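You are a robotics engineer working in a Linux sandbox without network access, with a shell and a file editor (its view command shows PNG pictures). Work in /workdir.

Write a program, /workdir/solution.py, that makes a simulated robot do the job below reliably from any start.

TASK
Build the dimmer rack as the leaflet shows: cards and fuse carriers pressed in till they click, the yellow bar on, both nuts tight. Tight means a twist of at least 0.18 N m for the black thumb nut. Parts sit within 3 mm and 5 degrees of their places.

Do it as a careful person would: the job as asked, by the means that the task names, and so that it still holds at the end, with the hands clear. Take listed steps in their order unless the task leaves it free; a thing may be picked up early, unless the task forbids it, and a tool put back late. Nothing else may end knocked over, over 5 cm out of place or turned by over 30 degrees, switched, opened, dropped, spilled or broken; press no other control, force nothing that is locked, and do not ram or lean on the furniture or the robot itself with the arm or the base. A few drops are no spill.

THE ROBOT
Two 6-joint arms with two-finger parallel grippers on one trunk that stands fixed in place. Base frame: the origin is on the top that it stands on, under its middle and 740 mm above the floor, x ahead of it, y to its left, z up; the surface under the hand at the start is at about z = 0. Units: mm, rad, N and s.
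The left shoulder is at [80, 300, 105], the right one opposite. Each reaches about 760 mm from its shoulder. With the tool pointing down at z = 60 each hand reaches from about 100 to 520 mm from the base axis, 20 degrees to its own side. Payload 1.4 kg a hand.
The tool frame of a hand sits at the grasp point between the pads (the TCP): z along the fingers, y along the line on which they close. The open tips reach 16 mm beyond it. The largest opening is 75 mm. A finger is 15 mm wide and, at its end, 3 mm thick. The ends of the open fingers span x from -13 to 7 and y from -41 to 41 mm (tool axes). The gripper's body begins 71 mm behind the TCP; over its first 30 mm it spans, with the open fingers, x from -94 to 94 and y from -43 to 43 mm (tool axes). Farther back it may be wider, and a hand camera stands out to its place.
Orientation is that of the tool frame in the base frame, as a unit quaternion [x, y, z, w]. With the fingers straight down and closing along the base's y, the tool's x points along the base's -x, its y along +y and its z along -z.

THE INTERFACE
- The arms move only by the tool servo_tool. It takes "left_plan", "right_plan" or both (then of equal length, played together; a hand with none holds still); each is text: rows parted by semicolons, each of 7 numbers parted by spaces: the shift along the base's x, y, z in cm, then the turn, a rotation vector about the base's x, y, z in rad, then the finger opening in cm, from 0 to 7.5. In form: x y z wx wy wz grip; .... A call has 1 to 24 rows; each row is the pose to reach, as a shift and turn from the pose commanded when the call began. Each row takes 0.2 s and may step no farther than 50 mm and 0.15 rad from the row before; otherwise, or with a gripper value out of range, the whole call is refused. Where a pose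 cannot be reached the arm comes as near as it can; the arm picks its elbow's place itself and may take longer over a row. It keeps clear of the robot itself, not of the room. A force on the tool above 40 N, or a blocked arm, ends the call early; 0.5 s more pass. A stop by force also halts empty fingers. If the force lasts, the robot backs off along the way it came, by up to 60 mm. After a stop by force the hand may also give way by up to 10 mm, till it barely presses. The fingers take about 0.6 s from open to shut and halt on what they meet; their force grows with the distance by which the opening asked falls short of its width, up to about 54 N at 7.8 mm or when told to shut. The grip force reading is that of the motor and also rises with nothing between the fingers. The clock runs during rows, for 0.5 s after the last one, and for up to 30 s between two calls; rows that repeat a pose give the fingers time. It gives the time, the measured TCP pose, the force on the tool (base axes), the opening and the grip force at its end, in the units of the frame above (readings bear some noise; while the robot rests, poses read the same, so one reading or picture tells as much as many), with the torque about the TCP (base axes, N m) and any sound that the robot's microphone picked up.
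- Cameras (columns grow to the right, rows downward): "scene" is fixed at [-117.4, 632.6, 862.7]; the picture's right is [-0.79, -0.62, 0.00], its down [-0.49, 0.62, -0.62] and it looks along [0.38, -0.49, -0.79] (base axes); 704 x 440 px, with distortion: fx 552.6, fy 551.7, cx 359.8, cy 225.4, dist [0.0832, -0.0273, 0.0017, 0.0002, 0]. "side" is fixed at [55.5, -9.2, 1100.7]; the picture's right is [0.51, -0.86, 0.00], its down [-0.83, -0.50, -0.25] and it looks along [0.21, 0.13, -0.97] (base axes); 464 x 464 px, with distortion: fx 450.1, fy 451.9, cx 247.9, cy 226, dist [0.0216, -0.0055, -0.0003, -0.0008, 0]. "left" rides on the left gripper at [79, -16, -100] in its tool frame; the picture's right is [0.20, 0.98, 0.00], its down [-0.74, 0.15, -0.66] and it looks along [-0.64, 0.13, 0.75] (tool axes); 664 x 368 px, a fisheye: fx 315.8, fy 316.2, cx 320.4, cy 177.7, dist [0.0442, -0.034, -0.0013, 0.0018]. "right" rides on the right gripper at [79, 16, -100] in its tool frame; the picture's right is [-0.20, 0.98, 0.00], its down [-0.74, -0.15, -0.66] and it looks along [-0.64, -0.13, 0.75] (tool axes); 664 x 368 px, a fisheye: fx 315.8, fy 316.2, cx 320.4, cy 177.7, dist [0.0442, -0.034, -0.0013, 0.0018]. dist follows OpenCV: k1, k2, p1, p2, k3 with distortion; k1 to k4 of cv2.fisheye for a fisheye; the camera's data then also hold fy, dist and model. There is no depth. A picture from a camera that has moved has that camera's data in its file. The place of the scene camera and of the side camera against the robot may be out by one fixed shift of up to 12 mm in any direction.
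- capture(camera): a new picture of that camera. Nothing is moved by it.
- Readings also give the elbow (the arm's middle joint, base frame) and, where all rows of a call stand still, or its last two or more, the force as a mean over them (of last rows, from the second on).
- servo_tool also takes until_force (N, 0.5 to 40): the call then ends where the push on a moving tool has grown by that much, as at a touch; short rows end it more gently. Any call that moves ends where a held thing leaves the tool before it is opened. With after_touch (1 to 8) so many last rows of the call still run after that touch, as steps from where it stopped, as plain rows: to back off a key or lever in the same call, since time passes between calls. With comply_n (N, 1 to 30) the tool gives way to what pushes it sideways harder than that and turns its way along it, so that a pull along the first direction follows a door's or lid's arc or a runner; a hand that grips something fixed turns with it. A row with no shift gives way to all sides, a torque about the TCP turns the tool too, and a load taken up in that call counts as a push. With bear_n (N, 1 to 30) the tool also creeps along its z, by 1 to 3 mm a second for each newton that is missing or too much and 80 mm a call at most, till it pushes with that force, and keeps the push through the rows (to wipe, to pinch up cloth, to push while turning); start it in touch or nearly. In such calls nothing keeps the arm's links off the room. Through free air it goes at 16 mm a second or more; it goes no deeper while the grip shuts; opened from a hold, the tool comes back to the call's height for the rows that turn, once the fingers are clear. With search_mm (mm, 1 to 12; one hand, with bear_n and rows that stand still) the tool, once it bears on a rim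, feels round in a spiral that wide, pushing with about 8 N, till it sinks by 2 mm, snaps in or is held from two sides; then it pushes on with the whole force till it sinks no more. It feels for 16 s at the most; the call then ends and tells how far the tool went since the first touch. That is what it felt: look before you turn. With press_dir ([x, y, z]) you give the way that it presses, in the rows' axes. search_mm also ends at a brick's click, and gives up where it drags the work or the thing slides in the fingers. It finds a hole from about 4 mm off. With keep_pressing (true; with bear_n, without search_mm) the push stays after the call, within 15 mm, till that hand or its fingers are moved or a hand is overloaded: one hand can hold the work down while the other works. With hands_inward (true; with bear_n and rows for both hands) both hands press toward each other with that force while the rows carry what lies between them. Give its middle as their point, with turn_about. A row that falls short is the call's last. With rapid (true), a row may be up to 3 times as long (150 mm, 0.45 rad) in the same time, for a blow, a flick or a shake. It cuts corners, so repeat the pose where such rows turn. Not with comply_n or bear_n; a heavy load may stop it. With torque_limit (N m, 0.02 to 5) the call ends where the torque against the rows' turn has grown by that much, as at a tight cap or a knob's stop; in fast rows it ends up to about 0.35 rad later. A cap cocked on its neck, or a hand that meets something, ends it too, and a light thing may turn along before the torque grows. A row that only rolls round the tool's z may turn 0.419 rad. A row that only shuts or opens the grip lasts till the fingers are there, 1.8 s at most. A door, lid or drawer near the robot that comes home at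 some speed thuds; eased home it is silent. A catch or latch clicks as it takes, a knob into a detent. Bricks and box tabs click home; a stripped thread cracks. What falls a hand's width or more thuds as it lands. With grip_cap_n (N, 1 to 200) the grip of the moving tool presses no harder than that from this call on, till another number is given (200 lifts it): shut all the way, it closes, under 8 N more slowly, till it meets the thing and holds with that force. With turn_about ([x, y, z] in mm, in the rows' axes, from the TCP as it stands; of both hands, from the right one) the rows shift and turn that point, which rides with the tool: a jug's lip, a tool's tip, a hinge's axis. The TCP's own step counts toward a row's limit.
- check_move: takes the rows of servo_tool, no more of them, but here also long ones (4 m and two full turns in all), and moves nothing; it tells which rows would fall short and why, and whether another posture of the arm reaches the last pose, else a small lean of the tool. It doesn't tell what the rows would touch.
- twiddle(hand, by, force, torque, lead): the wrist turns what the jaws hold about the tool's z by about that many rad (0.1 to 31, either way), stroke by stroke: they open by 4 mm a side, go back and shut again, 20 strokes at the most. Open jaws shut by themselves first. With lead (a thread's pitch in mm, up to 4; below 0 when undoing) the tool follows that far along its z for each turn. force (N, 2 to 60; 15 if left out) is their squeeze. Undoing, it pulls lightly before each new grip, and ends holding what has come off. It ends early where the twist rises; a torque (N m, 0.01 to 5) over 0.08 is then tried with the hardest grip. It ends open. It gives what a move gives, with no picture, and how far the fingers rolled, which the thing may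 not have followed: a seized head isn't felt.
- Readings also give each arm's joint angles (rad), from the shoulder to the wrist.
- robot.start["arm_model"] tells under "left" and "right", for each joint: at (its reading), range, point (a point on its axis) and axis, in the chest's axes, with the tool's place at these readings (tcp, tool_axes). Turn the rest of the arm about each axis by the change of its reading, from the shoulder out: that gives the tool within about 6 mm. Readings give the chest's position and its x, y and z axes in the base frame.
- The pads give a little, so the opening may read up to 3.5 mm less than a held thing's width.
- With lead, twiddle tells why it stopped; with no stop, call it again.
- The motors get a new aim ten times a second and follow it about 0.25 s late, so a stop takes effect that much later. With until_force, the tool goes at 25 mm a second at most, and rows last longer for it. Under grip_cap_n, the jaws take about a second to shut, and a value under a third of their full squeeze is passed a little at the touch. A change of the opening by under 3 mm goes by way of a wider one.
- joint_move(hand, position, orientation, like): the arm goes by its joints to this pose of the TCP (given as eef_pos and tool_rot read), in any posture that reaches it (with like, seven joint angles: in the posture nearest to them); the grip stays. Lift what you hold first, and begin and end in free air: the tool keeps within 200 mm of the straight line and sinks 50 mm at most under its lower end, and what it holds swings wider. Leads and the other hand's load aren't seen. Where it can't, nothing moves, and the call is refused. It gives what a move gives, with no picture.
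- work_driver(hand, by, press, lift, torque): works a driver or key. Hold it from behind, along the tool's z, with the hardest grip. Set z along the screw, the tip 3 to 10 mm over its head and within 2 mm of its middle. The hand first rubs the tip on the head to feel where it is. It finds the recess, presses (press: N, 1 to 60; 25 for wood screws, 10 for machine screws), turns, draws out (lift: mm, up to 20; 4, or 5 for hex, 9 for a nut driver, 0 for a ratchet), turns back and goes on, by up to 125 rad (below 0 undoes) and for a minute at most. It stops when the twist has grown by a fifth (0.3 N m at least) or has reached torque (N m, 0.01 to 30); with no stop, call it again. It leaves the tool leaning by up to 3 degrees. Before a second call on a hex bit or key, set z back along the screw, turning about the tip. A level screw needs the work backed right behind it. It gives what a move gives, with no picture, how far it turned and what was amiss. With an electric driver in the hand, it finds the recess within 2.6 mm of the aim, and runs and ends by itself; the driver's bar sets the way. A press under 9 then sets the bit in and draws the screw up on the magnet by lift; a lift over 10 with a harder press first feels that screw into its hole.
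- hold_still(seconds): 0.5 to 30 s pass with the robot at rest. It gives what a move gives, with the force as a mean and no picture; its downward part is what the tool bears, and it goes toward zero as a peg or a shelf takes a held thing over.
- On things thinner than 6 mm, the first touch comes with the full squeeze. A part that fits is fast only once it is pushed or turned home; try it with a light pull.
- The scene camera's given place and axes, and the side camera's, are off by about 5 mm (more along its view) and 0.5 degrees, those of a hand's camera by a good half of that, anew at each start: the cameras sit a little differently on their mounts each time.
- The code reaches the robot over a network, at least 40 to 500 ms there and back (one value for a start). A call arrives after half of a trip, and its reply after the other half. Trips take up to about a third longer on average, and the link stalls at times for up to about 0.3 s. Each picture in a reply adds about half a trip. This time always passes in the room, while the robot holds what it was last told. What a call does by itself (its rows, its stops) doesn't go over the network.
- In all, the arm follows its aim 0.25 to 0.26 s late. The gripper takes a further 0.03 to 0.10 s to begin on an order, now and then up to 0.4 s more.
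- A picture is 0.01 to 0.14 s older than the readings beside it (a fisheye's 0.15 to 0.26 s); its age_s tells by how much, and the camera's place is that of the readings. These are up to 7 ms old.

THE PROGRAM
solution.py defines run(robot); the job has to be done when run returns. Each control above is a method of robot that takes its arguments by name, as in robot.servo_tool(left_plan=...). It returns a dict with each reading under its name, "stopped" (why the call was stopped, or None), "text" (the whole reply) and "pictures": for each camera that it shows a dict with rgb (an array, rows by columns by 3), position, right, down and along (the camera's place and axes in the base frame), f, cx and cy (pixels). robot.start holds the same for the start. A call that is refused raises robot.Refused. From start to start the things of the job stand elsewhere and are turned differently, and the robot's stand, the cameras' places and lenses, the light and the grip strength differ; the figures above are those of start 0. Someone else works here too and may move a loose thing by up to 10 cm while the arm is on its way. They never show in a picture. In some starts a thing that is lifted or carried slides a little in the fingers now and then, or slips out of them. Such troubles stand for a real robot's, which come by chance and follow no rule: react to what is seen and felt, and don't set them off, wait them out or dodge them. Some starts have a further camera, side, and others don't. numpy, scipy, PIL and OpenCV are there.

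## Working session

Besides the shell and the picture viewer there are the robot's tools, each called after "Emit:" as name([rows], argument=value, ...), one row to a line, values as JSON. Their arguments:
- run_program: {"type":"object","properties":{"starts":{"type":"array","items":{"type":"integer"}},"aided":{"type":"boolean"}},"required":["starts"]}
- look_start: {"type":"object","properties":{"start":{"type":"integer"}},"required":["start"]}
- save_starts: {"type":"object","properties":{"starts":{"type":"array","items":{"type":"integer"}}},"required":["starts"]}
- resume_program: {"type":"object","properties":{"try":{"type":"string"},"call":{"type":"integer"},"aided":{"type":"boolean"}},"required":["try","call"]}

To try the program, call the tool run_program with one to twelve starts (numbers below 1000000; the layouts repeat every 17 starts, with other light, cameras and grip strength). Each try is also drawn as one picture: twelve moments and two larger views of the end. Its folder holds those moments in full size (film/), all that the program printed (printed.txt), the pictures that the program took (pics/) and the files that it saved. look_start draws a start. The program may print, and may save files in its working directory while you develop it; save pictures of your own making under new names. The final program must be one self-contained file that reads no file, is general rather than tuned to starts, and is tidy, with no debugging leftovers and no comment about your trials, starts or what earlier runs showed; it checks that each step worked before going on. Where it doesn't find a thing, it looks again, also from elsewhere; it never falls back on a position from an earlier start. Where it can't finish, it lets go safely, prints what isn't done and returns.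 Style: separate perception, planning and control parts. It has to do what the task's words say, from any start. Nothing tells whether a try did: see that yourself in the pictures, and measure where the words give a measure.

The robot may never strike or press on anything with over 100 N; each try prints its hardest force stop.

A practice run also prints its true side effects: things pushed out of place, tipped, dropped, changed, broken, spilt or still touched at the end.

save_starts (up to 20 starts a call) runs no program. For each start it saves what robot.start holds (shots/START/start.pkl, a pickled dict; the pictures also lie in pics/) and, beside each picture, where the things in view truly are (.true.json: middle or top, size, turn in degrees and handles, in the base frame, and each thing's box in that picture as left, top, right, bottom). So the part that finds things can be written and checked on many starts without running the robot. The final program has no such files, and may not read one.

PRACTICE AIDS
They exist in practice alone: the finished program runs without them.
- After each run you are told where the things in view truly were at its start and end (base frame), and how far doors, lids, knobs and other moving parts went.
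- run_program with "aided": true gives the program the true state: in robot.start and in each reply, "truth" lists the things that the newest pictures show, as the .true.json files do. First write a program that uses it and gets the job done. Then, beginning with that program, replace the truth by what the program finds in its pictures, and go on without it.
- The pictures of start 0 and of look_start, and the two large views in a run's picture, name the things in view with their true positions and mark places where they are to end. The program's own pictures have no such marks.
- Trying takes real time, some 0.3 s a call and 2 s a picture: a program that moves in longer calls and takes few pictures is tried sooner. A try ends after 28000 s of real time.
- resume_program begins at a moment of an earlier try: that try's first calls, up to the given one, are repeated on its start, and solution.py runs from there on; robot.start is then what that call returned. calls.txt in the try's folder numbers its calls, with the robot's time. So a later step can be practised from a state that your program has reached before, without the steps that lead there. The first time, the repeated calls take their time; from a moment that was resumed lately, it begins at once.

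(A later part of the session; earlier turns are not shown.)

```bash
cd /workdir && ls && ls runs | tail -30 && wc -l src/*.py dev/*.py
```

```text
dev
pics
runs
shots
solution.py
src
start0
tmp
006_start11
007_start1
007_start14
007_start15
007_start2
007_start3
007_start4
007_start5
007_start6
007_start8
007_start9
008_start12
008_start2
008_start7
009_start12
009_start2
010_start2
011_start12
011_start2
012_start2
013_start2
014_start12
014_start2
015_start2
016_start2
017_start12
017_start19
017_start2
017_start7
017_start9
   172 src/a_base.py
   248 src/b_shapes.py
   265 src/c_view.py
   162 src/d_calib.py
   178 src/d_find.py
   137 src/e_scene.py
   135 src/f_plan.py
   240 src/f_plan2.py
   139 src/g_control.py
   326 src/h_job.py
    84 dev/ba.py
    17 dev/build.py
    30 dev/ex1.py
    24 dev/ex2.py
    16 dev/ex3.py
     8 dev/ex4.py
    15 dev/ex5.py
    26 dev/ex6.py
    27 dev/exlib.py
    66 dev/explore_common.py
    19 dev/fake.py
    28 dev/findtest.py
    35 dev/gauge.py
    21 dev/geo.py
    34 dev/geofit.py
    69 dev/hooks.py
    23 dev/kfit.py
    22 dev/layouts.py
     7 dev/load.py
    30 dev/mos.py
    41 dev/mosaic.py
    16 dev/partdata.py
    15 dev/plot.py
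    29 dev/replay.py
    10 dev/sheet.py
    39 dev/train.py
  2753 total
```

```bash
cd /workdir && for s in 2 7 12 9 19; do echo "== $s"; grep "EX \|hover\|centre\|TROUBLE\|LOST\|CHECKPOINT" runs/017_start$s/dev.txt | cut -c1-220 | head -70; done
```

```text
== 2
[175 c47 v18 cpu28] CHECKPOINT nut 1
[195 c49 v19 cpu30] LOST nut
[229 c58 v23 cpu34] CHECKPOINT nut 1
[266 c72 v25 cpu36] CHECKPOINT nut 1
[286 c77 v27 cpu37]          centre [-0.52  0.83 -3.77] [ 0.6   0.45 -0.17]
[290 c79 v29 cpu38]       hover [-0.86  0.72 -3.52  0.46  0.57 -0.22]
[294 c80 v29 cpu38]          centre [-0.02 -0.35  0.77] [-0.32  0.16  0.1 ]
[298 c82 v31 cpu38]       hover [ 0.19 -0.63  0.67 -0.24  0.59 -0.01]
[298 c82 v31 cpu38] CHECKPOINT nut 1
[298 c82 v31 cpu38] EX tool z [ 0.13 -0.07 -0.99] [-0.65  0.17 -0.04  1.29  0.06 -0.1 ]
[302 c83 v31 cpu38] EX mode 0 at [-0.48 -0.66 -3.42 -0.22  0.37 -0.01] F [ 0.4 -0.6  3. ]
[305 c84 v31 cpu38] EX      then [-0.45 -0.47 -3.43 -0.25  0.26 -0.02] F [ 1.2 -1.1  1.9] [([307.0, 119.0, 127.0], -16.0, 0)]
[311 c86 v31 cpu38]          centre [-0.12 -0.71  2.22] [-0.12 -0.12  0.11]
[315 c88 v33 cpu39]       hover [-0.07 -1.12  2.16 -0.26 -0.31 -0.04]
[319 c89 v33 cpu39]          centre [-1.45  0.56 -2.41] [ 0.35  0.09 -0.1 ]
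[324 c91 v35 cpu39]       hover [-1.72  0.72 -2.28  0.73  1.05 -0.18]
[328 c92 v35 cpu39]          centre [ 0.1   0.2  -0.57] [ 0.03 -0.04 -0.05]
[332 c94 v37 cpu40]       hover [ 0.01  0.6  -0.14  0.21  0.58 -0.12]
[342 c95 v37 cpu40] EX mode 1 at [-0.53 -0.37 -3.32 -0.42  0.22 -0.03] F [-0.1  0.1  0.4]
[346 c96 v37 cpu40] EX      then [-0.29 -0.08 -3.32 -0.45  0.11 -0.03] F [-0.3 -1.2  2.2] [([307.0, 119.0, 127.0], -15.0, 0)]
[355 c98 v37 cpu40]          centre [ 1.2  -0.34  1.42] [-0.16 -0.08  0.11]
[360 c100 v39 cpu40]       hover [1.52 0.14 1.16 0.28 0.83 0.06]
[372 c101 v39 cpu40] EX mode 2 at [-0.23 -0.25 -3.01 -0.2   0.17  0.07] F [0.7 0.8 0. ]
[375 c102 v39 cpu40] EX      then [-0.06 -0.01 -3.1  -0.37 -0.04  0.02] F [-0.1 -0.2  3. ] [([307.0, 119.0, 127.0], -15.0, 0)]
[384 c104 v39 cpu40]          centre [0.08 1.09 0.16] [ 0.   -0.02 -0.16]
[389 c106 v41 cpu41]       hover [-0.5   0.56 -0.03  0.64  1.04 -0.3 ]
[401 c107 v41 cpu41] EX mode 3 at [-0.23 -0.94 -3.38 -0.32  0.13 -0.07] F [-0.3  0.5  1.3]
[403 c108 v41 cpu41] EX      then [-0.23 -0.85 -3.38 -0.33  0.14  0.04] F [-0.4  0.6  2.1] [([307.0, 119.0, 127.0], -15.0, 0)]
[412 c110 v41 cpu41]          centre [0.47 0.34 0.27] [-0.06 -0.17  0.08]
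[417 c112 v43 cpu41]       hover [ 0.42  0.49 -0.01  0.33  0.78 -0.02]
[430 c113 v43 cpu41] EX mode 4 at [ 0.12 -0.   -3.08  0.08  0.6   0.04] F [-1.   0.6 -1.5]
[434 c114 v43 cpu41] EX      then [-0.66 -0.65 -3.4  -0.12  0.18 -0.12] F [ 0.7 -1.2  1. ] [([307.0, 119.0, 127.0], -15.0, 0)]
[442 c116 v43 cpu41]          centre [-0.85 -0.32 -0.4 ] [0.13 0.36 0.17]
[446 c118 v45 cpu42]       hover [-1.12 -0.03 -0.41  0.44  1.14  0.01]
[450 c119 v45 cpu42] EX   touch [-0.24  0.24 -1.82 -0.    0.48  0.09]
[487 c120 v45 cpu42] EX mode 5 at [-0.68 -1.47 -4.36 -0.39 -0.56  1.09] F [-0.57  1.4   5.05]
[492 c121 v45 cpu42] EX      then [-0.47 -1.14 -4.54 -0.39 -0.39 -0.48] F [-1.7  1.4  5.4] [([307.0, 119.0, 127.0], -15.0, 0)]
[500 c123 v45 cpu42]          centre [-0.6  -1.68 -8.9 ] [ 0.84  0.72 -1.23]
[504 c125 v47 cpu42]       hover [-0.63 -0.77 -8.22  1.15  1.62 -1.29]
[508 c126 v47 cpu42]          centre [ 1.75 -2.46 -1.54] [-0.03 -0.19 -0.5 ]
[512 c128 v49 cpu43]       hover [ 1.36 -2.59 -1.56 -0.07 -0.06 -0.57]
[515 c129 v49 cpu43]          centre [-0.87 -0.35 -2.65] [ 0.05  0.1  -0.12]
[520 c131 v51 cpu43]       hover [-0.93 -0.48 -2.82  0.05  0.25 -0.28]
[523 c132 v51 cpu43] EX mode 0 at [-0.3   0.42 -3.47 -0.2   0.25 -0.05] F [ 0.9 -0.1  1.5]
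[526 c133 v51 cpu43] EX      then [-0.67 -0.47 -3.19 -0.22  0.14 -0.05] F [0.9 0.3 1.4] [([306.0, 119.0, 127.0], -15.0, 0)]
[531 c135 v51 cpu43]          centre [ 1.35  0.59 -0.71] [-0.1  -0.14  0.2 ]
[535 c137 v53 cpu43]       hover [ 1.42  0.23 -0.85 -0.26 -0.18  0.03]
[542 c138 v53 cpu43] EX mode 1 at [-0.36  0.24 -2.33  0.13  0.15 -0.09] F [ 0.6  0.7 -0.4]
[545 c139 v53 cpu43] EX      then [-0.37 -0.32 -3.51 -0.07  0.2  -0.24] F [0.3 2.2 1.7] [([306.0, 119.0, 127.0], -15.0, 0)]
[550 c141 v53 cpu43]          centre [ 0.86 -0.    0.5 ] [-0.11  0.09 -0.24]
[554 c143 v55 cpu44]       hover [ 0.72 -0.12  0.56  0.35  1.07 -0.31]
[563 c144 v55 cpu44] EX mode 2 at [-0.74 -0.84 -3.49 -0.29 -0.07  0.46] F [0.3 1.1 0.2]
[565 c145 v55 cpu44] EX      then [-0.71 -0.89 -3.58 -0.43 -0.17  0.41] F [ 1.6 -0.1  2. ] [([306.0, 119.0, 127.0], -14.0, 0)]
[571 c147 v55 cpu44]          centre [-1.04  0.21  0.17] [ 0.12 -0.07  0.05]
[574 c149 v57 cpu44]       hover [-0.53  0.69  0.4   0.31  0.36  0.02]
[583 c150 v57 cpu44] EX mode 3 at [-0.63 -0.5  -3.55 -0.61  0.01 -0.14] F [1.1 0.2 1.2]
[587 c151 v57 cpu44] EX      then [-0.73 -0.66 -3.57 -0.5  -0.02 -0.12] F [-0.7  1.2  1. ] [([306.0, 119.0, 127.0], -15.0, 0)]
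[592 c153 v57 cpu44]          centre [-1.49 -0.7   0.17] [-0.1   0.12 -0.17]
[597 c155 v59 cpu45]       hover [-0.91  0.    0.17 -0.19  0.33 -0.11]
[608 c156 v59 cpu45] EX mode 4 at [-0.32  0.43 -2.92 -0.01  0.58  0.44] F [ 1.3  0.5 -1. ]
[611 c157 v59 cpu45] EX      then [-0.5   0.03 -3.1  -0.34  0.19  0.37] F [-0.3 -1.   3.6] [([306.0, 119.0, 127.0], -14.0, 0)]
[618 c159 v59 cpu45]          centre [ 1.22  0.62 -0.43] [-0.    0.1   0.32]
[623 c161 v61 cpu45]       hover [ 0.88  0.36 -0.63  0.56  1.25  0.15]
[627 c162 v61 cpu45] EX   touch [ 0.08  0.54 -0.22  0.12  0.39  0.09]
[661 c163 v61 cpu45] EX mode 5 at [-0.29 -1.2  -4.87 -3.15 -4.93 -1.51] F [0.4  0.3  4.76]
[671 c164 v61 cpu45] EX      then [-1.28 -0.31 -4.98 -0.44 -0.09 -0.88] F [1.3 2.2 6.9] [([306.0, 119.0, 127.0], -17.0, 0)]
[680 c166 v61 cpu45]          centre [-2.    0.14 -9.25] [ 0.27  1.17 -0.96]
[685 c168 v63 cpu46]       hover [-1.14 -0.32 -7.89  0.65  1.58 -1.14]
[693 c169 v63 cpu46]          centre [-12.36   9.31  -6.48] [ 2.17  3.65 -0.3 ]
[698 c171 v65 cpu46]       hover [-15.24   9.55  -6.88   2.42   4.09  -0.34]
== 7
[170 c46 v18 cpu29] CHECKPOINT nut 1
[217 c58 v20 cpu33] CHECKPOINT nut 1
[243 c63 v22 cpu34]          centre [ 0.16  1.22 -2.73] [ 0.06  0.3  -0.1 ]
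[248 c65 v24 cpu35]       hover [-0.85 -1.37 -2.75 -0.42 -0.46 -0.15]
[252 c66 v24 cpu35]          centre [-0.48 -0.85 -0.37] [-0.03  0.21 -0.13]
[255 c68 v26 cpu35]       hover [-0.58  0.7  -1.46 -0.64 -0.37 -0.06]
[255 c68 v26 cpu35] CHECKPOINT nut 1
[255 c68 v26 cpu35] EX tool z [ 0.13 -0.04 -0.99] [-0.29  0.    0.16  1.29 -0.01 -0.08]
[260 c69 v26 cpu35] EX mode 0 at [-0.34  0.35 -3.67 -0.24 -0.17 -0.05] F [ 0.6 -2.6  0.2]
[263 c70 v26 cpu35] EX      then [-0.01  0.74 -3.77 -0.25 -0.16 -0.17] F [ 0.8 -1.6  2.6] [([307.0, 219.0, 127.0], 115.0, 0)]
[271 c72 v26 cpu35]          centre [-0.9   0.52 -0.85] [0.32 0.13 0.2 ]
[276 c74 v28 cpu35]       hover [ 0.44 -1.71 -0.73 -1.04 -0.82  0.2 ]
[285 c75 v28 cpu35] EX mode 1 at [ 0.61  0.54 -3.4  -0.32 -0.08 -0.17] F [ 2.2 -0.8 -0.3]
[290 c76 v28 cpu35] EX      then [-0.27  0.   -3.5  -0.32 -0.09 -0.05] F [ 0.  -1.6  2.1] [([307.0, 219.0, 127.0], 115.0, 0)]
[297 c78 v28 cpu35]          centre [ 1.14 -0.75  1.82] [-0.4  -0.16  0.01]
[301 c80 v30 cpu36]       hover [ 0.1   1.57  2.03 -0.65 -1.03 -0.01]
[305 c81 v30 cpu36]          centre [ 0.07  0.09 -0.48] [ 0.1   0.09 -0.32]
[310 c83 v32 cpu36]       hover [-1.19  0.32 -1.51 -0.37 -0.18 -0.25]
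[321 c84 v32 cpu36] EX mode 2 at [-1.35  0.64 -4.44 -0.15  0.39  0.16] F [ 0.6 -1.9  0.4]
[326 c85 v32 cpu36] EX      then [-1.35  0.64 -4.54 -0.15  0.39  0.16] F [ 1.1 -3.1  3.6] [([307.0, 219.0, 127.0], 116.0, 0)]
[335 c87 v32 cpu36]          centre [ 0.33 -0.    0.22] [ 0.11 -0.02  0.24]
[340 c89 v34 cpu37]       hover [-1.09  0.28 -0.5  -0.66 -0.62  0.23]
[352 c90 v34 cpu37] EX mode 3 at [-2.07  1.51 -5.04  0.1   0.76 -0.18] F [-0.7 -0.6 -0.1]
[356 c91 v34 cpu37] EX      then [-1.98  1.46 -5.04  0.1   0.76 -0.18] F [ 0.8 -1.8  0.8] [([307.0, 219.0, 127.0], 116.0, 0)]
[365 c93 v34 cpu37]          centre [ 0.26  0.43 -1.04] [ 0.12 -0.12 -0.11]
[370 c95 v36 cpu37]       hover [-0.18  0.67 -1.8  -0.51 -0.36 -0.15]
[375 c96 v36 cpu37]          centre [-0.4  -0.8   0.58] [-0.1   0.13 -0.15]
[380 c98 v38 cpu38]       hover [ 1.08 -0.15  0.97 -0.27 -0.36 -0.15]
[392 c99 v38 cpu38] EX mode 4 at [ 0.38  0.98 -1.52  0.53  0.14 -0.06] F [-0.3 -0.4  0.5]
[395 c100 v38 cpu38] EX      then [-1.31  1.14 -2.9   0.61  0.22  0.06] F [ 0.5 -0.1  0.7] [([306.0, 219.0, 129.0], 117.0, 1)]
[404 c102 v38 cpu38]          centre [ 0.1   0.39 -1.05] [ 0.08 -0.08  0.11]
[408 c104 v40 cpu38]       hover [-0.48 -0.05 -1.31 -0.18 -0.11  0.14]
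[411 c105 v40 cpu38] EX   touch [-0.48  1.13  1.04 -0.08  0.05 -0.  ]
[448 c106 v40 cpu38] EX mode 5 at [-1.1   2.98 -7.38 -0.2   2.15 -0.62] F [-0.36  0.12  4.96]
[454 c107 v40 cpu38] EX      then [-1.98  2.09 -7.31  0.09  1.07 -0.05] F [0.2 0.4 2.2] [([307.0, 219.0, 127.0], 119.0, 0)]
[461 c109 v40 cpu38]          centre [-4.   -5.54 -7.48] [-1.41  1.91  0.8 ]
[465 c111 v42 cpu39]       hover [ 6.66  3.11 -6.33  1.16 -1.62  0.8 ]
[468 c112 v42 cpu39]          centre [-0.78 -1.53 -2.5 ] [-0.2   0.44  0.19]
[471 c114 v44 cpu39]       hover [ 0.83  1.08 -3.19 -0.29 -0.74  0.33]
[475 c115 v44 cpu39]          centre [-0.14 -0.08  0.36] [-0.12  0.06  0.2 ]
[479 c117 v46 cpu39]       hover [ 0.02 -0.17  0.43  0.56  0.37  0.21]
[482 c118 v46 cpu39] EX mode 0 at [ 0.15  0.11 -2.53  0.43  0.21 -0.04] F [ 0.3 -0.3  1.6]
[483 c119 v46 cpu39] EX      then [ 0.25  0.29 -2.63  0.43  0.21 -0.04] F [-1.7  0.9  2. ] [([303.0, 220.0, 131.0], 119.0, 1)]
[488 c121 v46 cpu39]          centre [-0.53  0.11 -0.39] [-0.08  0.16 -0.15]
[492 c123 v48 cpu40]       hover [-0.14  0.21 -1.66 -0.61 -0.45 -0.1 ]
[495 c124 v48 cpu40]          centre [-0.95 -0.6  -0.87] [ 0.13  0.17 -0.27]
[499 c126 v50 cpu40]       hover [ 1.17 -1.26 -0.15  0.44  0.21 -0.1 ]
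[506 c127 v50 cpu40] EX mode 1 at [ 0.91 -0.78 -2.79 -0.07  0.02  0.2 ] F [-0.1 -0.4  1.5]
[508 c128 v50 cpu40] EX      then [ 0.34 -0.68 -2.87 -0.01  0.11  0.2 ] F [-0.2 -0.2  1.6] [([302.0, 220.0, 131.0], 119.0, 2)]
[513 c130 v50 cpu40]          centre [0.76 0.88 0.61] [-0.41 -0.04  0.38]
[517 c132 v52 cpu41]       hover [-0.99 -0.22  0.68  0.6  -0.09  0.4 ]
[524 c133 v52 cpu41] EX mode 2 at [-1.71  2.04 -3.58  0.43  0.47 -0.24] F [ 0.2 -0.4  0.9]
[526 c134 v52 cpu41] EX      then [-1.87  2.25 -3.86  0.5   0.56 -0.24] F [ 0.3  0.4 -0.3] [([306.0, 219.0, 129.0], 119.0, 1)]
[531 c136 v52 cpu41]          centre [-1.13  0.55 -1.37] [ 0.14 -0.09 -0.23]
[536 c138 v54 cpu41]       hover [-0.19 -0.05 -2.25 -0.12  0.11 -0.12]
[539 c139 v54 cpu41]          centre [0.55 0.57 0.22] [ 0.04 -0.08  0.11]
[542 c141 v56 cpu42]       hover [-0.97  0.15 -0.11 -0.06  0.07  0.16]
[548 c142 v56 cpu42] EX mode 3 at [ 0.67  2.72 -3.75  0.36 -0.17 -0.07] F [ 1.6 -0.9  0.7]
[550 c143 v56 cpu42] EX      then [ 0.67  2.72 -3.75  0.36 -0.17 -0.07] F [ 1.  -1.2  2.2] [([302.0, 217.0, 131.0], 119.0, 2)]
[556 c145 v56 cpu42]          centre [-0.1  -0.76  1.56] [-0.07 -0.05  0.09]
[560 c147 v58 cpu42]       hover [1.   0.34 2.3  0.42 0.09 0.08]
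[564 c148 v58 cpu42]          centre [-0.22 -1.02 -1.28] [ 0.18  0.06 -0.32]
[569 c150 v60 cpu43]       hover [ 0.69  0.92 -1.71 -0.2  -0.18 -0.17]
[575 c151 v60 cpu43] EX mode 4 at [-0.83 -0.3  -1.37 -0.02  0.14  0.13] F [ 0.8 -0.8  0.4]
[577 c152 v60 cpu43] EX      then [-0.04 -0.12 -3.78  0.06  0.08  0.01] F [0.7 0.3 1.4] [([302.0, 220.0, 131.0], 119.0, 2)]
[583 c154 v60 cpu43]          centre [-0.42  0.62 -0.09] [0.07 0.   0.36]
[587 c156 v62 cpu43]       hover [ 0.65 -1.23  0.43 -0.11 -0.11  0.27]
[589 c157 v62 cpu43] EX   touch [-0.11 -0.19  1.86 -0.08  0.01  0.13]
[616 c158 v62 cpu43] EX mode 5 at [-1.36  3.35 -4.45  0.95  3.13 -1.01] F [-0.02  0.35  4.89]
[621 c159 v62 cpu43] EX      then [-2.77  2.48 -7.75  0.99  0.77  0.79] F [ 0.9 -0.2  4.8] [([307.0, 219.0, 127.0], 120.0, 0)]
== 12
[185 c46 v18 cpu30] CHECKPOINT bar
[226 c58 v20 cpu31] CHECKPOINT bar
[251 c63 v22 cpu32]          centre [-0.14 -0.67 -7.46] [-1.05  0.2  -0.25]
[256 c65 v24 cpu32]       hover [-0.12 -0.63 -6.92 -0.92 -0.08 -0.12]
[262 c66 v24 cpu32]          centre [-1.07 -0.8  -2.1 ] [-0.77  0.17 -0.04]
[268 c68 v26 cpu33]       hover [-0.59 -1.45 -2.81 -0.67  0.25 -0.12]
[272 c69 v26 cpu33]          centre [-0.5   0.06  0.53] [ 0.01 -0.11 -0.09]
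[276 c71 v28 cpu33]       hover [ 0.06 -0.54  0.46 -0.05  0.18 -0.09]
[276 c71 v28 cpu33] CHECKPOINT bar
[276 c71 v28 cpu33] EX tool z [ 0.01  0.65 -0.76] [ 0.77  0.09  0.16  0.75  0.48 -0.66]
[279 c72 v28 cpu33] EX mode 0 at [ 0.06 -0.84 -4.63  0.    0.2  -0.16] F [-0.2  0.4 -1.2]
[282 c73 v28 cpu33] EX      then [-0.23 -0.49 -6.15 -0.03  0.17 -0.08] F [-0.1  1.  -0.7] [([307.0, 14.0, 122.0], -90.0, 0)]
[289 c75 v28 cpu33]          centre [-0.15 -0.31 -1.74] [-0.21  0.2  -0.16]
[293 c77 v30 cpu34]       hover [ 0.28 -0.28 -1.93 -0.26  0.11 -0.22]
[296 c78 v30 cpu34]          centre [-0.28 -1.15 -0.14] [ 0.04 -0.04  0.1 ]
[301 c80 v32 cpu34]       hover [-0.61 -1.37  0.28  0.16  0.17  0.2 ]
[308 c81 v32 cpu34] EX mode 1 at [ 0.04  0.46 -2.81 -0.03  0.22 -0.1 ] F [ 0.  -0.3 -0.2]
[310 c82 v32 cpu34] EX      then [ 0.18  0.65 -4.32  0.04  0.14 -0.13] F [ 0.5  0.9 -0.7] [([308.0, 15.0, 123.0], -90.0, 0)]
[315 c84 v32 cpu34]          centre [1.21 0.36 1.17] [ 0.16  0.05 -0.08]
[319 c86 v34 cpu34]       hover [ 0.69  0.79  1.27  0.14 -0.01 -0.03]
[327 c87 v34 cpu34] EX mode 2 at [-0.88 -0.04 -4.4   0.09  0.17  0.46] F [-0.6  0.2 -1. ]
[329 c88 v34 cpu34] EX      then [-0.33  0.35 -4.53  0.08  0.02  0.4 ] F [-0.9 -0.6 -0.6] [([307.0, 14.0, 123.0], -90.0, 0)]
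[336 c90 v34 cpu35]          centre [-1.81 -0.6  -1.02] [-0.1   0.25  0.23]
[340 c92 v36 cpu35]       hover [-1.72 -0.98 -1.2  -0.09  0.04  0.3 ]
[344 c93 v36 cpu35]          centre [ 0.89 -0.81  2.23] [-0.05 -0.25 -0.17]
[349 c95 v38 cpu35]       hover [ 0.61 -0.62  2.39 -0.16 -0.2  -0.24]
[353 c96 v38 cpu35]          centre [-0.52  0.9  -2.33] [-0.14  0.25 -0.08]
[358 c98 v40 cpu36]       hover [-0.39  0.87 -2.8  -0.15  0.17  0.  ]
[367 c99 v40 cpu36] EX mode 3 at [ 0.78  0.47 -5.    0.36 -0.33  0.13] F [-0.5 -0.1 -1.9]
[369 c100 v40 cpu36] EX      then [ 0.7   0.41 -5.02  0.18 -0.3   0.05] F [ 0.4 -0.7 -1.1] [([308.0, 15.0, 123.0], -90.0, 0)]
[376 c102 v40 cpu36]          centre [2.43 0.21 1.09] [ 0.19 -0.24 -0.1 ]
[381 c104 v42 cpu36]       hover [ 1.76  0.88  1.53  0.09 -0.24  0.03]
[385 c105 v42 cpu36]          centre [-2.1  -0.02 -1.39] [-0.12  0.09  0.24]
[390 c107 v44 cpu37]       hover [-1.95 -0.07 -1.58 -0.09  0.25  0.45]
[394 c108 v44 cpu37]          centre [-0.55 -0.28  1.66] [ 0.09 -0.11 -0.01]
[398 c110 v46 cpu37]       hover [ 0.09 -1.07  1.79  0.08 -0.   -0.06]
[407 c111 v46 cpu37] EX mode 4 at [ 0.99 -0.16 -4.39 -0.06  0.48 -0.02] F [-0.6  0.7 -1.1]
[410 c112 v46 cpu37] EX      then [ 0.52  0.21 -7.89  0.12  0.46  0.06] F [ 0.1  0.5 -1.3] [([307.0, 15.0, 120.0], -90.0, 1)]
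[417 c114 v46 cpu37]          centre [ 0.65 -0.48 -0.71] [-0.03  0.31  0.01]
[422 c116 v48 cpu38]       hover [ 0.25 -0.18 -0.91 -0.21  0.28 -0.02]
[425 c117 v48 cpu38] EX   touch [-0.29 -0.36 -1.83 -0.13  0.08 -0.08]
[462 c118 v48 cpu38] EX mode 5 at [ -2.1    2.51 -20.29   1.29  -2.6   -0.05] F [0.4  0.4  3.54]
[467 c119 v48 cpu38] EX      then [ -1.46   1.63 -18.43  -0.73   0.66  -0.05] F [-0.8 -0.1  0.4] [([307.0, 16.0, 110.0], -90.0, 1)]
[475 c121 v48 cpu38]          centre [ -1.23   0.09 -19.51] [-2.14  1.14  0.03]
[481 c123 v50 cpu38]       hover [ -0.73  -0.51 -19.97  -2.17   0.59  -0.09]
[486 c124 v50 cpu38]          centre [-0.37 -0.45 -7.3 ] [-1.22  0.13 -0.19]
[490 c126 v52 cpu39]       hover [-0.65 -0.77 -7.43 -1.3   0.35 -0.14]
[495 c127 v52 cpu39]          centre [-2.24 -1.5  -3.72] [-0.4   0.9   0.08]
[500 c129 v54 cpu39]       hover [-2.56 -1.94 -3.82 -0.33  1.02  0.11]
[503 c130 v54 cpu39] EX mode 0 at [-0.87 -0.31 -3.47  0.09  0.35  0.08] F [ 0.   0.4 -0.1]
[505 c131 v54 cpu39] EX      then [-0.37 -0.83 -4.45  0.06  0.38  0.01] F [ 0.9  0.7 -0.8] [([306.0, 14.0, 124.0], -90.0, 1)]
[510 c133 v54 cpu39]          centre [-2.26 -4.86 -1.48] [-0.95  0.85 -0.34]
[514 c135 v56 cpu39]       hover [-3.08 -5.   -1.42 -0.93  1.04 -0.23]
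[516 c136 v56 cpu39]          centre [-1.91  0.31  0.34] [-0.23  0.25  0.34]
[521 c138 v58 cpu40]       hover [-1.62  0.16  0.27 -0.25  0.34  0.22]
[524 c139 v58 cpu40]          centre [ 0.5  -0.71 -2.62] [-0.13  0.19 -0.06]
[528 c141 v60 cpu40]       hover [-0.42  0.33 -2.56 -0.17  0.22 -0.01]
[536 c142 v60 cpu40] EX mode 1 at [-0.09 -0.26 -4.1   0.12 -0.04 -0.43] F [ 0.5  1.  -1. ]
[538 c143 v60 cpu40] EX      then [-0.66  0.3  -5.53  0.11 -0.05 -0.43] F [ 0.2  1.2 -0.7] [([306.0, 14.0, 122.0], -90.0, 0)]
[543 c145 v60 cpu40]          centre [-2.13 -0.6   0.9 ] [-0.14  0.15 -0.27]
[547 c147 v62 cpu41]       hover [-1.26 -1.39  1.21 -0.22  0.37 -0.23]
[552 c148 v62 cpu41] EX mode 2 at [-0.23  1.27 -5.04  0.02 -0.02  0.02] F [-0.1  0.2 -1.8]
[555 c149 v62 cpu41] EX      then [ 0.09  1.1  -5.14  0.13 -0.06 -0.08] F [-0.2 -0.3 -1.3] [([306.0, 16.0, 123.0], -90.0, 0)]
[559 c151 v62 cpu41]          centre [-0.71  0.95 -0.52] [0.03 0.03 0.38]
[563 c153 v64 cpu41]       hover [-0.3   0.68 -0.87  0.02  0.05  0.31]
[569 c154 v64 cpu41] EX mode 3 at [ 0.14 -0.05 -6.7   0.03  0.2   0.02] F [ 0.  -0.4 -1.7]
[570 c155 v64 cpu41] EX      then [ 0.72 -0.41 -6.86  0.11  0.33 -0.11] F [ 0.2 -0.1 -0.4] [([308.0, 14.0, 121.0], -90.0, 1)]
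[575 c157 v64 cpu41]          centre [ 0.09 -0.92  0.69] [-0.15  0.08 -0.11]
[579 c159 v66 cpu42]       hover [ 0.47 -1.54  0.94 -0.02  0.5   0.04]
[586 c160 v66 cpu42] EX mode 4 at [-0.03 -0.06 -3.58 -0.01 -0.02 -0.25] F [-0.5 -0.9 -1.6]
== 9
[191 c53 v18 cpu30] CHECKPOINT bar
[228 c64 v20 cpu30] CHECKPOINT bar
[252 c69 v22 cpu32]          centre [-0.87  1.68 -3.2 ] [ 0.73  0.16 -0.39]
[256 c71 v24 cpu32]       hover [-1.21  1.7  -3.7   0.43 -0.33 -0.65]
[260 c72 v24 cpu32]          centre [ 0.13  1.37 -1.48] [0.39 0.09 0.06]
[265 c74 v26 cpu32]       hover [-0.44  1.59 -1.49  0.5  -0.25  0.02]
[269 c75 v26 cpu32]          centre [ 0.41  0.88 -1.03] [0.29 0.05 0.4 ]
[273 c77 v28 cpu33]       hover [-0.03  0.56 -0.97  0.19 -0.63  0.25]
[273 c77 v28 cpu33] CHECKPOINT bar
[273 c77 v28 cpu33] EX tool z [-0.02 -0.5  -0.86] [-0.91  0.46 -0.37  1.08 -0.34  0.56]
[276 c78 v28 cpu33] EX mode 0 at [-0.55  0.27 -5.5   0.17 -0.19  0.14] F [ 0.  -0.6 -0.8]
[277 c79 v28 cpu33] EX      then [-0.33  0.29 -6.39  0.17 -0.19  0.14] F [-0.3 -0.9 -0.5] [([306.0, -85.0, 121.0], -90.0, 1)]
[282 c81 v28 cpu33]          centre [-0.69 -0.17  2.  ] [-0.07 -0.04 -0.23]
[285 c83 v30 cpu33]       hover [-0.71 -0.43  1.95  0.07  0.28 -0.33]
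[289 c84 v30 cpu33]          centre [-0.49 -0.5  -1.22] [0.09 0.02 0.1 ]
[293 c86 v32 cpu34]       hover [-0.18 -0.14 -1.57  0.1   0.17 -0.01]
[301 c87 v32 cpu34] EX mode 1 at [ 0.48  0.52 -3.72 -0.08 -0.2   0.21] F [-0.5  0.2 -0.2]
[303 c88 v32 cpu34] EX      then [ 0.29  0.33 -4.43 -0.08 -0.2   0.21] F [ 0.2 -1.3 -0.7] [([307.0, -85.0, 124.0], -90.0, 1)]
[308 c90 v32 cpu34]          centre [ 0.41  0.13 -2.21] [0.18 0.02 0.08]
[313 c92 v34 cpu34]       hover [ 0.28 -0.09 -2.17  0.26  0.05 -0.1 ]
[316 c93 v34 cpu34]          centre [ 1.13  0.31 -1.  ] [0.05 0.15 0.04]
[320 c95 v36 cpu35]       hover [ 0.03 -0.27 -0.86  0.01 -0.17 -0.18]
[328 c96 v36 cpu35] EX mode 2 at [ 0.64 -1.04  1.51 -0.68 -0.68 -0.05] F [-0.2  0.4 -0.4]
[331 c97 v36 cpu35] EX      then [ 0.78 -0.84  1.52 -0.68 -0.83 -0.  ] F [1.  0.  1.1] [([310.0, -85.0, 129.0], -90.0, 1)]
[337 c99 v36 cpu35]          centre [-1.19  0.04  1.12] [-0.19  0.11 -0.25]
[341 c101 v38 cpu35]       hover [-0.02  0.83  1.01  0.08  0.32 -0.21]
[350 c102 v38 cpu35] EX mode 3 at [-0.45  0.79 -6.57  0.04  0.24 -0.04] F [ 0.5 -0.1 -1.1]
[352 c103 v38 cpu35] EX      then [-0.45  0.79 -6.57  0.04  0.24 -0.04] F [ 0.6 -0.2  0.1] [([307.0, -84.0, 121.0], -90.0, 1)]
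[359 c105 v38 cpu35]          centre [0.63 0.19 0.72] [-0.03 -0.15  0.06]
[363 c107 v40 cpu36]       hover [ 0.47 -0.01  0.62  0.1   0.23  0.16]
[374 c108 v40 cpu36] EX mode 4 at [-0.4  -0.52 -0.41 -0.28 -0.27  0.01] F [-0.4  0.7 -0.3]
[375 c109 v40 cpu36] EX      then [-0.16  0.06 -3.82 -0.18 -0.17  0.07] F [ 0.2 -0.3 -1.1] [([307.0, -85.0, 124.0], -90.0, 1)]
[381 c111 v40 cpu36]          centre [-0.74 -0.54 -0.04] [ 0.05  0.22 -0.04]
[386 c113 v42 cpu36]       hover [-0.6  -0.2   0.16  0.2   0.22  0.05]
[389 c114 v42 cpu36] EX   touch [-0.05  0.38 -1.88  0.33  0.34  0.07]
[431 c115 v42 cpu36] EX mode 5 at [  2.99   0.03 -20.17  -4.56   1.82   0.23] F [-1.51 -0.28  3.55]
[439 c116 v42 cpu36] EX      then [  3.48   0.5  -18.34   0.84  -0.28   0.24] F [-2.3  1.4  0.9] [([308.0, -86.0, 110.0], -90.0, 1)]
[447 c118 v42 cpu36]          centre [  3.49   1.83 -19.2 ] [ 2.52 -0.79  0.14]
[451 c120 v44 cpu37]       hover [  1.83   1.52 -19.31   2.81  -0.16   0.19]
[457 c121 v44 cpu37]          centre [  1.71   1.13 -13.13] [1.73 0.2  0.11]
[461 c123 v46 cpu37]       hover [  1.47   1.17 -13.78   1.75   0.11  -0.02]
[466 c124 v46 cpu37]          centre [ 1.98  1.02 -4.03] [ 0.72 -0.39 -0.34]
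[471 c126 v48 cpu38]       hover [ 2.32  1.47 -4.3   0.76 -0.24 -0.43]
[475 c127 v48 cpu38] EX mode 0 at [ 2.26  1.12 -0.34 -0.05 -0.88 -0.19] F [-0.1 -2.8  3.1]
[477 c128 v48 cpu38] EX      then [ 2.27  1.13 -0.64 -0.05 -0.88 -0.19] F [ 0.1 -0.6  1.9] [([309.0, -84.0, 127.0], -90.0, 1)]
[483 c130 v48 cpu38]          centre [ 8.44  5.88 -0.73] [ 0.86 -1.38  1.3 ]
[486 c132 v50 cpu38]       hover [10.09  6.66 -0.72  1.59 -1.32  1.35]
[489 c133 v50 cpu38]          centre [2.21 2.29 0.16] [ 0.45 -0.37  0.21]
[493 c135 v52 cpu39]       hover [ 2.65  2.93  0.02  0.59 -0.35  0.37]
[495 c136 v52 cpu39]          centre [ 0.17 -0.26 -1.32] [ 0.21 -0.03  0.1 ]
[499 c138 v54 cpu39]       hover [ 0.73 -0.04 -1.36  0.1  -0.85  0.07]
[506 c139 v54 cpu39] EX mode 1 at [ 0.71  0.33 -1.55 -0.2  -0.41 -0.26] F [-0.3 -0.5 -0.7]
[507 c140 v54 cpu39] EX      then [ 0.27  0.45 -5.31  0.06 -0.17  0.26] F [ 0.5 -1.2 -0.6] [([307.0, -85.0, 122.0], -90.0, 1)]
[512 c142 v54 cpu39]          centre [2.36 1.58 0.11] [ 0.14 -0.05  0.39]
[515 c144 v56 cpu40]       hover [1.23 1.13 0.26 0.13 0.38 0.28]
[518 c145 v56 cpu40]          centre [-1.63 -0.72  0.56] [ 0.05  0.06 -0.13]
[521 c147 v58 cpu40]       hover [-1.91 -0.68  0.61  0.09  0.27 -0.16]
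[524 c148 v58 cpu40]          centre [-0.09  0.02  0.28] [-0.08 -0.    0.03]
[528 c150 v60 cpu40]       hover [ 0.57  0.38  0.23 -0.02  0.02 -0.05]
[535 c151 v60 cpu40] EX mode 2 at [ 0.64 -0.08 -1.4  -0.24 -0.54  0.22] F [-0.4  1.1 -0.8]
[537 c152 v60 cpu40] EX      then [ 0.44  0.17 -2.92 -0.16 -0.46  0.2 ] F [ 0.1  0.2 -1.4] [([308.0, -85.0, 125.0], -90.0, 0)]
[541 c154 v60 cpu40]          centre [ 0.9  -0.11 -0.29] [-0.16  0.    0.07]
[544 c156 v62 cpu41]       hover [ 0.07 -0.5   0.57 -0.2  -0.36  0.09]
[551 c157 v62 cpu41] EX mode 3 at [-0.92 -0.5  -7.1   0.12  0.13 -0.35] F [-0.2 -0.5 -0.7]
[553 c158 v62 cpu41] EX      then [-0.3   0.21 -7.18  0.14  0.15 -0.28] F [ 0.8 -1.1 -1.9] [([307.0, -85.0, 120.0], -90.0, 1)]
[557 c160 v62 cpu41]          centre [-0.35 -0.37  2.03] [-0.03 -0.18 -0.27]
[560 c162 v64 cpu41]       hover [ 1.13  0.03  1.58 -0.06 -0.13 -0.37]
[562 c163 v64 cpu41]          centre [0.01 0.21 0.05] [-0.11  0.2   0.11]
[566 c165 v66 cpu42]       hover [-0.34  0.2  -0.13 -0.09  0.2   0.14]
[572 c166 v66 cpu42] EX mode 4 at [ 0.84 -0.23 -1.87 -0.15 -0.28 -0.33] F [-0.8  0.8 -1.5]
== 19
[151 c46 v18 cpu29] CHECKPOINT fuse carrier 1
[209 c54 v20 cpu39] CHECKPOINT fuse carrier 1
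[210 c54 v20 cpu40] TROUBLE there is no way to get a fuse carrier to its place
[210 c54 v20 cpu40] CHECKPOINT fuse carrier 1
[266 c68 v22 cpu43] TROUBLE the fingers didn't get the fuse carrier
[266 c68 v22 cpu43] CHECKPOINT fuse carrier 1
[306 c83 v24 cpu45] TROUBLE the fingers didn't get the fuse carrier
[306 c83 v24 cpu45] CHECKPOINT fuse carrier 2
[332 c89 v26 cpu47]          centre [-1.08 -0.15 -1.96] [0.01 0.44 0.09]
[335 c91 v28 cpu47]       hover [-0.78 -0.26 -2.26  0.02  0.2  -0.06]
[340 c92 v28 cpu47]          centre [ 1.31 -0.38  0.43] [ 0.17  0.02 -0.31]
[344 c94 v30 cpu47]       hover [ 0.33 -0.35  0.48 -0.33  1.   -0.37]
[344 c94 v30 cpu47] CHECKPOINT fuse carrier 2
[344 c94 v30 cpu47] EX tool z [ 0.69  0.4  -0.6 ] [ 1.14 -0.12  0.71  0.21 -0.47  0.4 ]
[350 c95 v30 cpu48] EX mode 0 at [ 0.02  0.15 -2.3   0.33  0.38 -0.13] F [-0.7 -2.2  1.7]
[353 c96 v30 cpu48] EX      then [-0.08  0.16 -2.5   0.33  0.38 -0.13] F [-2.  -1.8  2.1] [([263.0, 15.0, 69.0], 76.0, 2)]
[362 c98 v30 cpu48]          centre [ 1.08  0.51 -0.67] [-0.02 -0.14  0.25]
[366 c100 v32 cpu48]       hover [ 0.79  1.12 -0.9   0.05 -0.63  0.16]
[377 c101 v32 cpu48] EX mode 1 at [-0.98 -0.37 -3.54  0.05  0.14 -0.2 ] F [-0.4  0.  -0.6]
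[380 c102 v32 cpu48] EX      then [-0.63  0.1  -3.99  0.18  0.06 -0.17] F [-0.9  0.3  0.3] [([263.0, 15.0, 68.0], 76.0, 2)]
[389 c104 v32 cpu48]          centre [-0.54 -0.68 -0.43] [ 0.05  0.28 -0.07]
[393 c106 v34 cpu48]       hover [-0.21 -0.85 -0.22 -0.39 -0.42 -0.07]
[404 c107 v34 cpu48] EX mode 2 at [ 0.37  0.4  -2.09  0.05  0.04 -0.  ] F [0.7 0.2 0.6]
[406 c108 v34 cpu49] EX      then [ 0.38  0.4  -2.39  0.05  0.04 -0.  ] F [-0.8 -0.8  1.3] [([263.0, 15.0, 69.0], 76.0, 2)]
[415 c110 v34 cpu49]          centre [-0.16 -0.11  0.18] [ 0.07  0.16 -0.08]
[419 c112 v36 cpu49]       hover [-0.37  0.16  0.3  -0.14  0.12 -0.19]
[431 c113 v36 cpu49] EX mode 3 at [ 0.12 -0.88 -5.38 -0.27 -0.46 -0.39] F [ 0.4 -0.3  0.4]
[433 c114 v36 cpu49] EX      then [ 0.22 -0.89 -5.38 -0.27 -0.46 -0.39] F [ 0.9 -0.9  0.6] [([262.0, 14.0, 66.0], 76.0, 2)]
[441 c116 v36 cpu49]          centre [-0.78 -0.03 -0.33] [-0.16 -0.13  0.01]
[445 c118 v38 cpu49]       hover [-2.09  0.16  0.07  0.08  0.54 -0.01]
[449 c119 v38 cpu49]          centre [-0.11  0.22  0.84] [-0.   -0.04 -0.05]
[453 c121 v40 cpu50]       hover [ 0.19  0.05  0.68 -0.12 -0.09 -0.19]
[463 c122 v40 cpu50] EX mode 4 at [-0.25 -0.55 -3.33 -0.15  0.19 -0.1 ] F [-0.3 -1.   0.4]
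[465 c123 v40 cpu50] EX      then [-0.7   0.04 -4.27 -0.01  0.07 -0.04] F [ 0.7 -0.2  0.7] [([263.0, 15.0, 67.0], 76.0, 3)]
[472 c125 v40 cpu50]          centre [-0.44  0.65 -0.67] [-0.04 -0.04  0.04]
[476 c127 v42 cpu50]       hover [ 1.27 -0.05 -0.7  -0.17 -0.77 -0.12]
[480 c128 v42 cpu50] EX   touch [ 0.57 -0.49  0.39 -0.04 -0.1  -0.07]
[491 c129 v42 cpu50] EX mode 5 at [ -0.05  -0.56 -13.22   0.29  -0.61  -0.4 ] F [-1.88 -1.84  3.98]
[493 c130 v42 cpu50] EX      then [  0.12  -0.57 -11.43  -0.15  -0.21  -0.29] F [ 1.3  0.6 -3. ] [([263.0, 14.0, 60.0], 76.0, 2)]
[500 c132 v42 cpu50]          centre [-0.55  0.39 -1.07] [-0.11 -0.01  0.04]
[503 c134 v44 cpu51]       hover [-1.14  0.34 -1.14 -0.16  0.47 -0.08]
[506 c135 v44 cpu51] EX mode 0 at [ 0.99  1.72 -0.29  0.33  0.08 -0.13] F [-0.3 -0.8  2.3]
[508 c136 v44 cpu51] EX      then [ 1.28  1.53 -0.54  0.37 -0.07 -0.12] F [-0.8 -0.5  2.6] [([263.0, 17.0, 71.0], 76.0, 3)]
[515 c138 v44 cpu51]          centre [-0.42 -1.23 -1.28] [-0.14  0.05  0.02]
[519 c140 v46 cpu51]       hover [-0.7  -1.04 -1.04 -0.16  0.26 -0.11]
[526 c141 v46 cpu51] EX mode 1 at [-0.28  0.06 -2.15  0.11 -0.19  0.02] F [-0.4 -1.5  0.8]
[528 c142 v46 cpu51] EX      then [ 0.39 -0.42 -2.6   0.02 -0.06 -0.14] F [-0.5 -0.1  1.8] [([263.0, 15.0, 69.0], 76.0, 3)]
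[534 c144 v46 cpu51]          centre [ 0.32 -0.71  0.4 ] [ 0.14  0.22 -0.03]
[537 c146 v48 cpu52]       hover [-0.59 -0.1   0.46  0.09  0.77 -0.13]
[545 c147 v48 cpu52] EX mode 2 at [-0.91  0.7  -2.04  0.04 -0.12  0.11] F [-0.2 -0.6  0.2]
[547 c148 v48 cpu52] EX      then [-0.19  0.6  -2.22  0.08 -0.11  0.01] F [-1.6 -0.9  2.5] [([263.0, 15.0, 69.0], 76.0, 3)]
[552 c150 v48 cpu52]          centre [-0.52  0.88  0.29] [-0.05  0.01 -0.05]
[556 c152 v50 cpu52]       hover [ 0.55  0.15  0.32 -0.35 -0.42 -0.1 ]
[563 c153 v50 cpu52] EX mode 3 at [ 0.26 -1.02 -5.28 -0.39 -0.11 -0.04] F [ 0.3 -0.5  0.7]
[565 c154 v50 cpu52] EX      then [ 0.26 -1.02 -5.28 -0.39 -0.11 -0.04] F [-0.5  0.8  0. ] [([263.0, 14.0, 66.0], 76.0, 3)]
[570 c156 v50 cpu52]          centre [1.   0.78 0.42] [ 0.08 -0.16  0.08]
[574 c158 v52 cpu52]       hover [ 0.04  1.18  0.37  0.36  0.36 -0.01]
[582 c159 v52 cpu52] EX mode 4 at [-0.41 -0.58 -1.76  0.   -0.31 -0.06] F [-0.2 -0.6 -0.3]
[584 c160 v52 cpu52] EX      then [-0.42 -0.16 -2.56  0.05 -0.29 -0.16] F [ 0.9 -0.5  1.3] [([262.0, 15.0, 69.0], 76.0, 4)]
[592 c162 v52 cpu52]          centre [-0.75  0.19 -0.29] [-0.25 -0.01  0.01]
[595 c164 v54 cpu53]       hover [-0.64 -0.05 -0.4  -0.19 -0.17 -0.11]
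[598 c165 v54 cpu53] EX   touch [ 0.4  -0.14  1.86  0.24 -0.06 -0.07]
[605 c166 v54 cpu53] EX mode 5 at [ -0.5   -0.57 -13.07   0.57  -0.66   0.12] F [-1.63 -1.36  3.54]
[608 c167 v54 cpu53] EX      then [ -0.03  -0.76 -10.65  -0.14   0.    -0.14] F [ 0.   0.4 -2.6] [([263.0, 14.0, 61.0], 76.0, 3)]
[615 c169 v54 cpu53]          centre [ 0.79 -0.96 -1.23] [ 0.11  0.22 -0.24]
[618 c171 v56 cpu53]       hover [ 0.69 -0.38 -0.75  0.52 -0.15 -0.23]
[623 c172 v56 cpu53] EX mode 0 at [ 0.28  0.71 -1.61  0.27 -0.2  -0.07] F [-1.6 -1.9  1.1]
[626 c173 v56 cpu53] EX      then [ 0.39  0.61 -1.7   0.27 -0.2  -0.07] F [-1.6 -1.2  1.2] [([264.0, 15.0, 69.0], 76.0, 3)]
[634 c175 v56 cpu53]          centre [-0.9  -0.19 -0.06] [-0.19 -0.07  0.22]
[638 c177 v58 cpu54]       hover [-0.25 -1.19 -0.21 -0.76  0.14  0.07]
```

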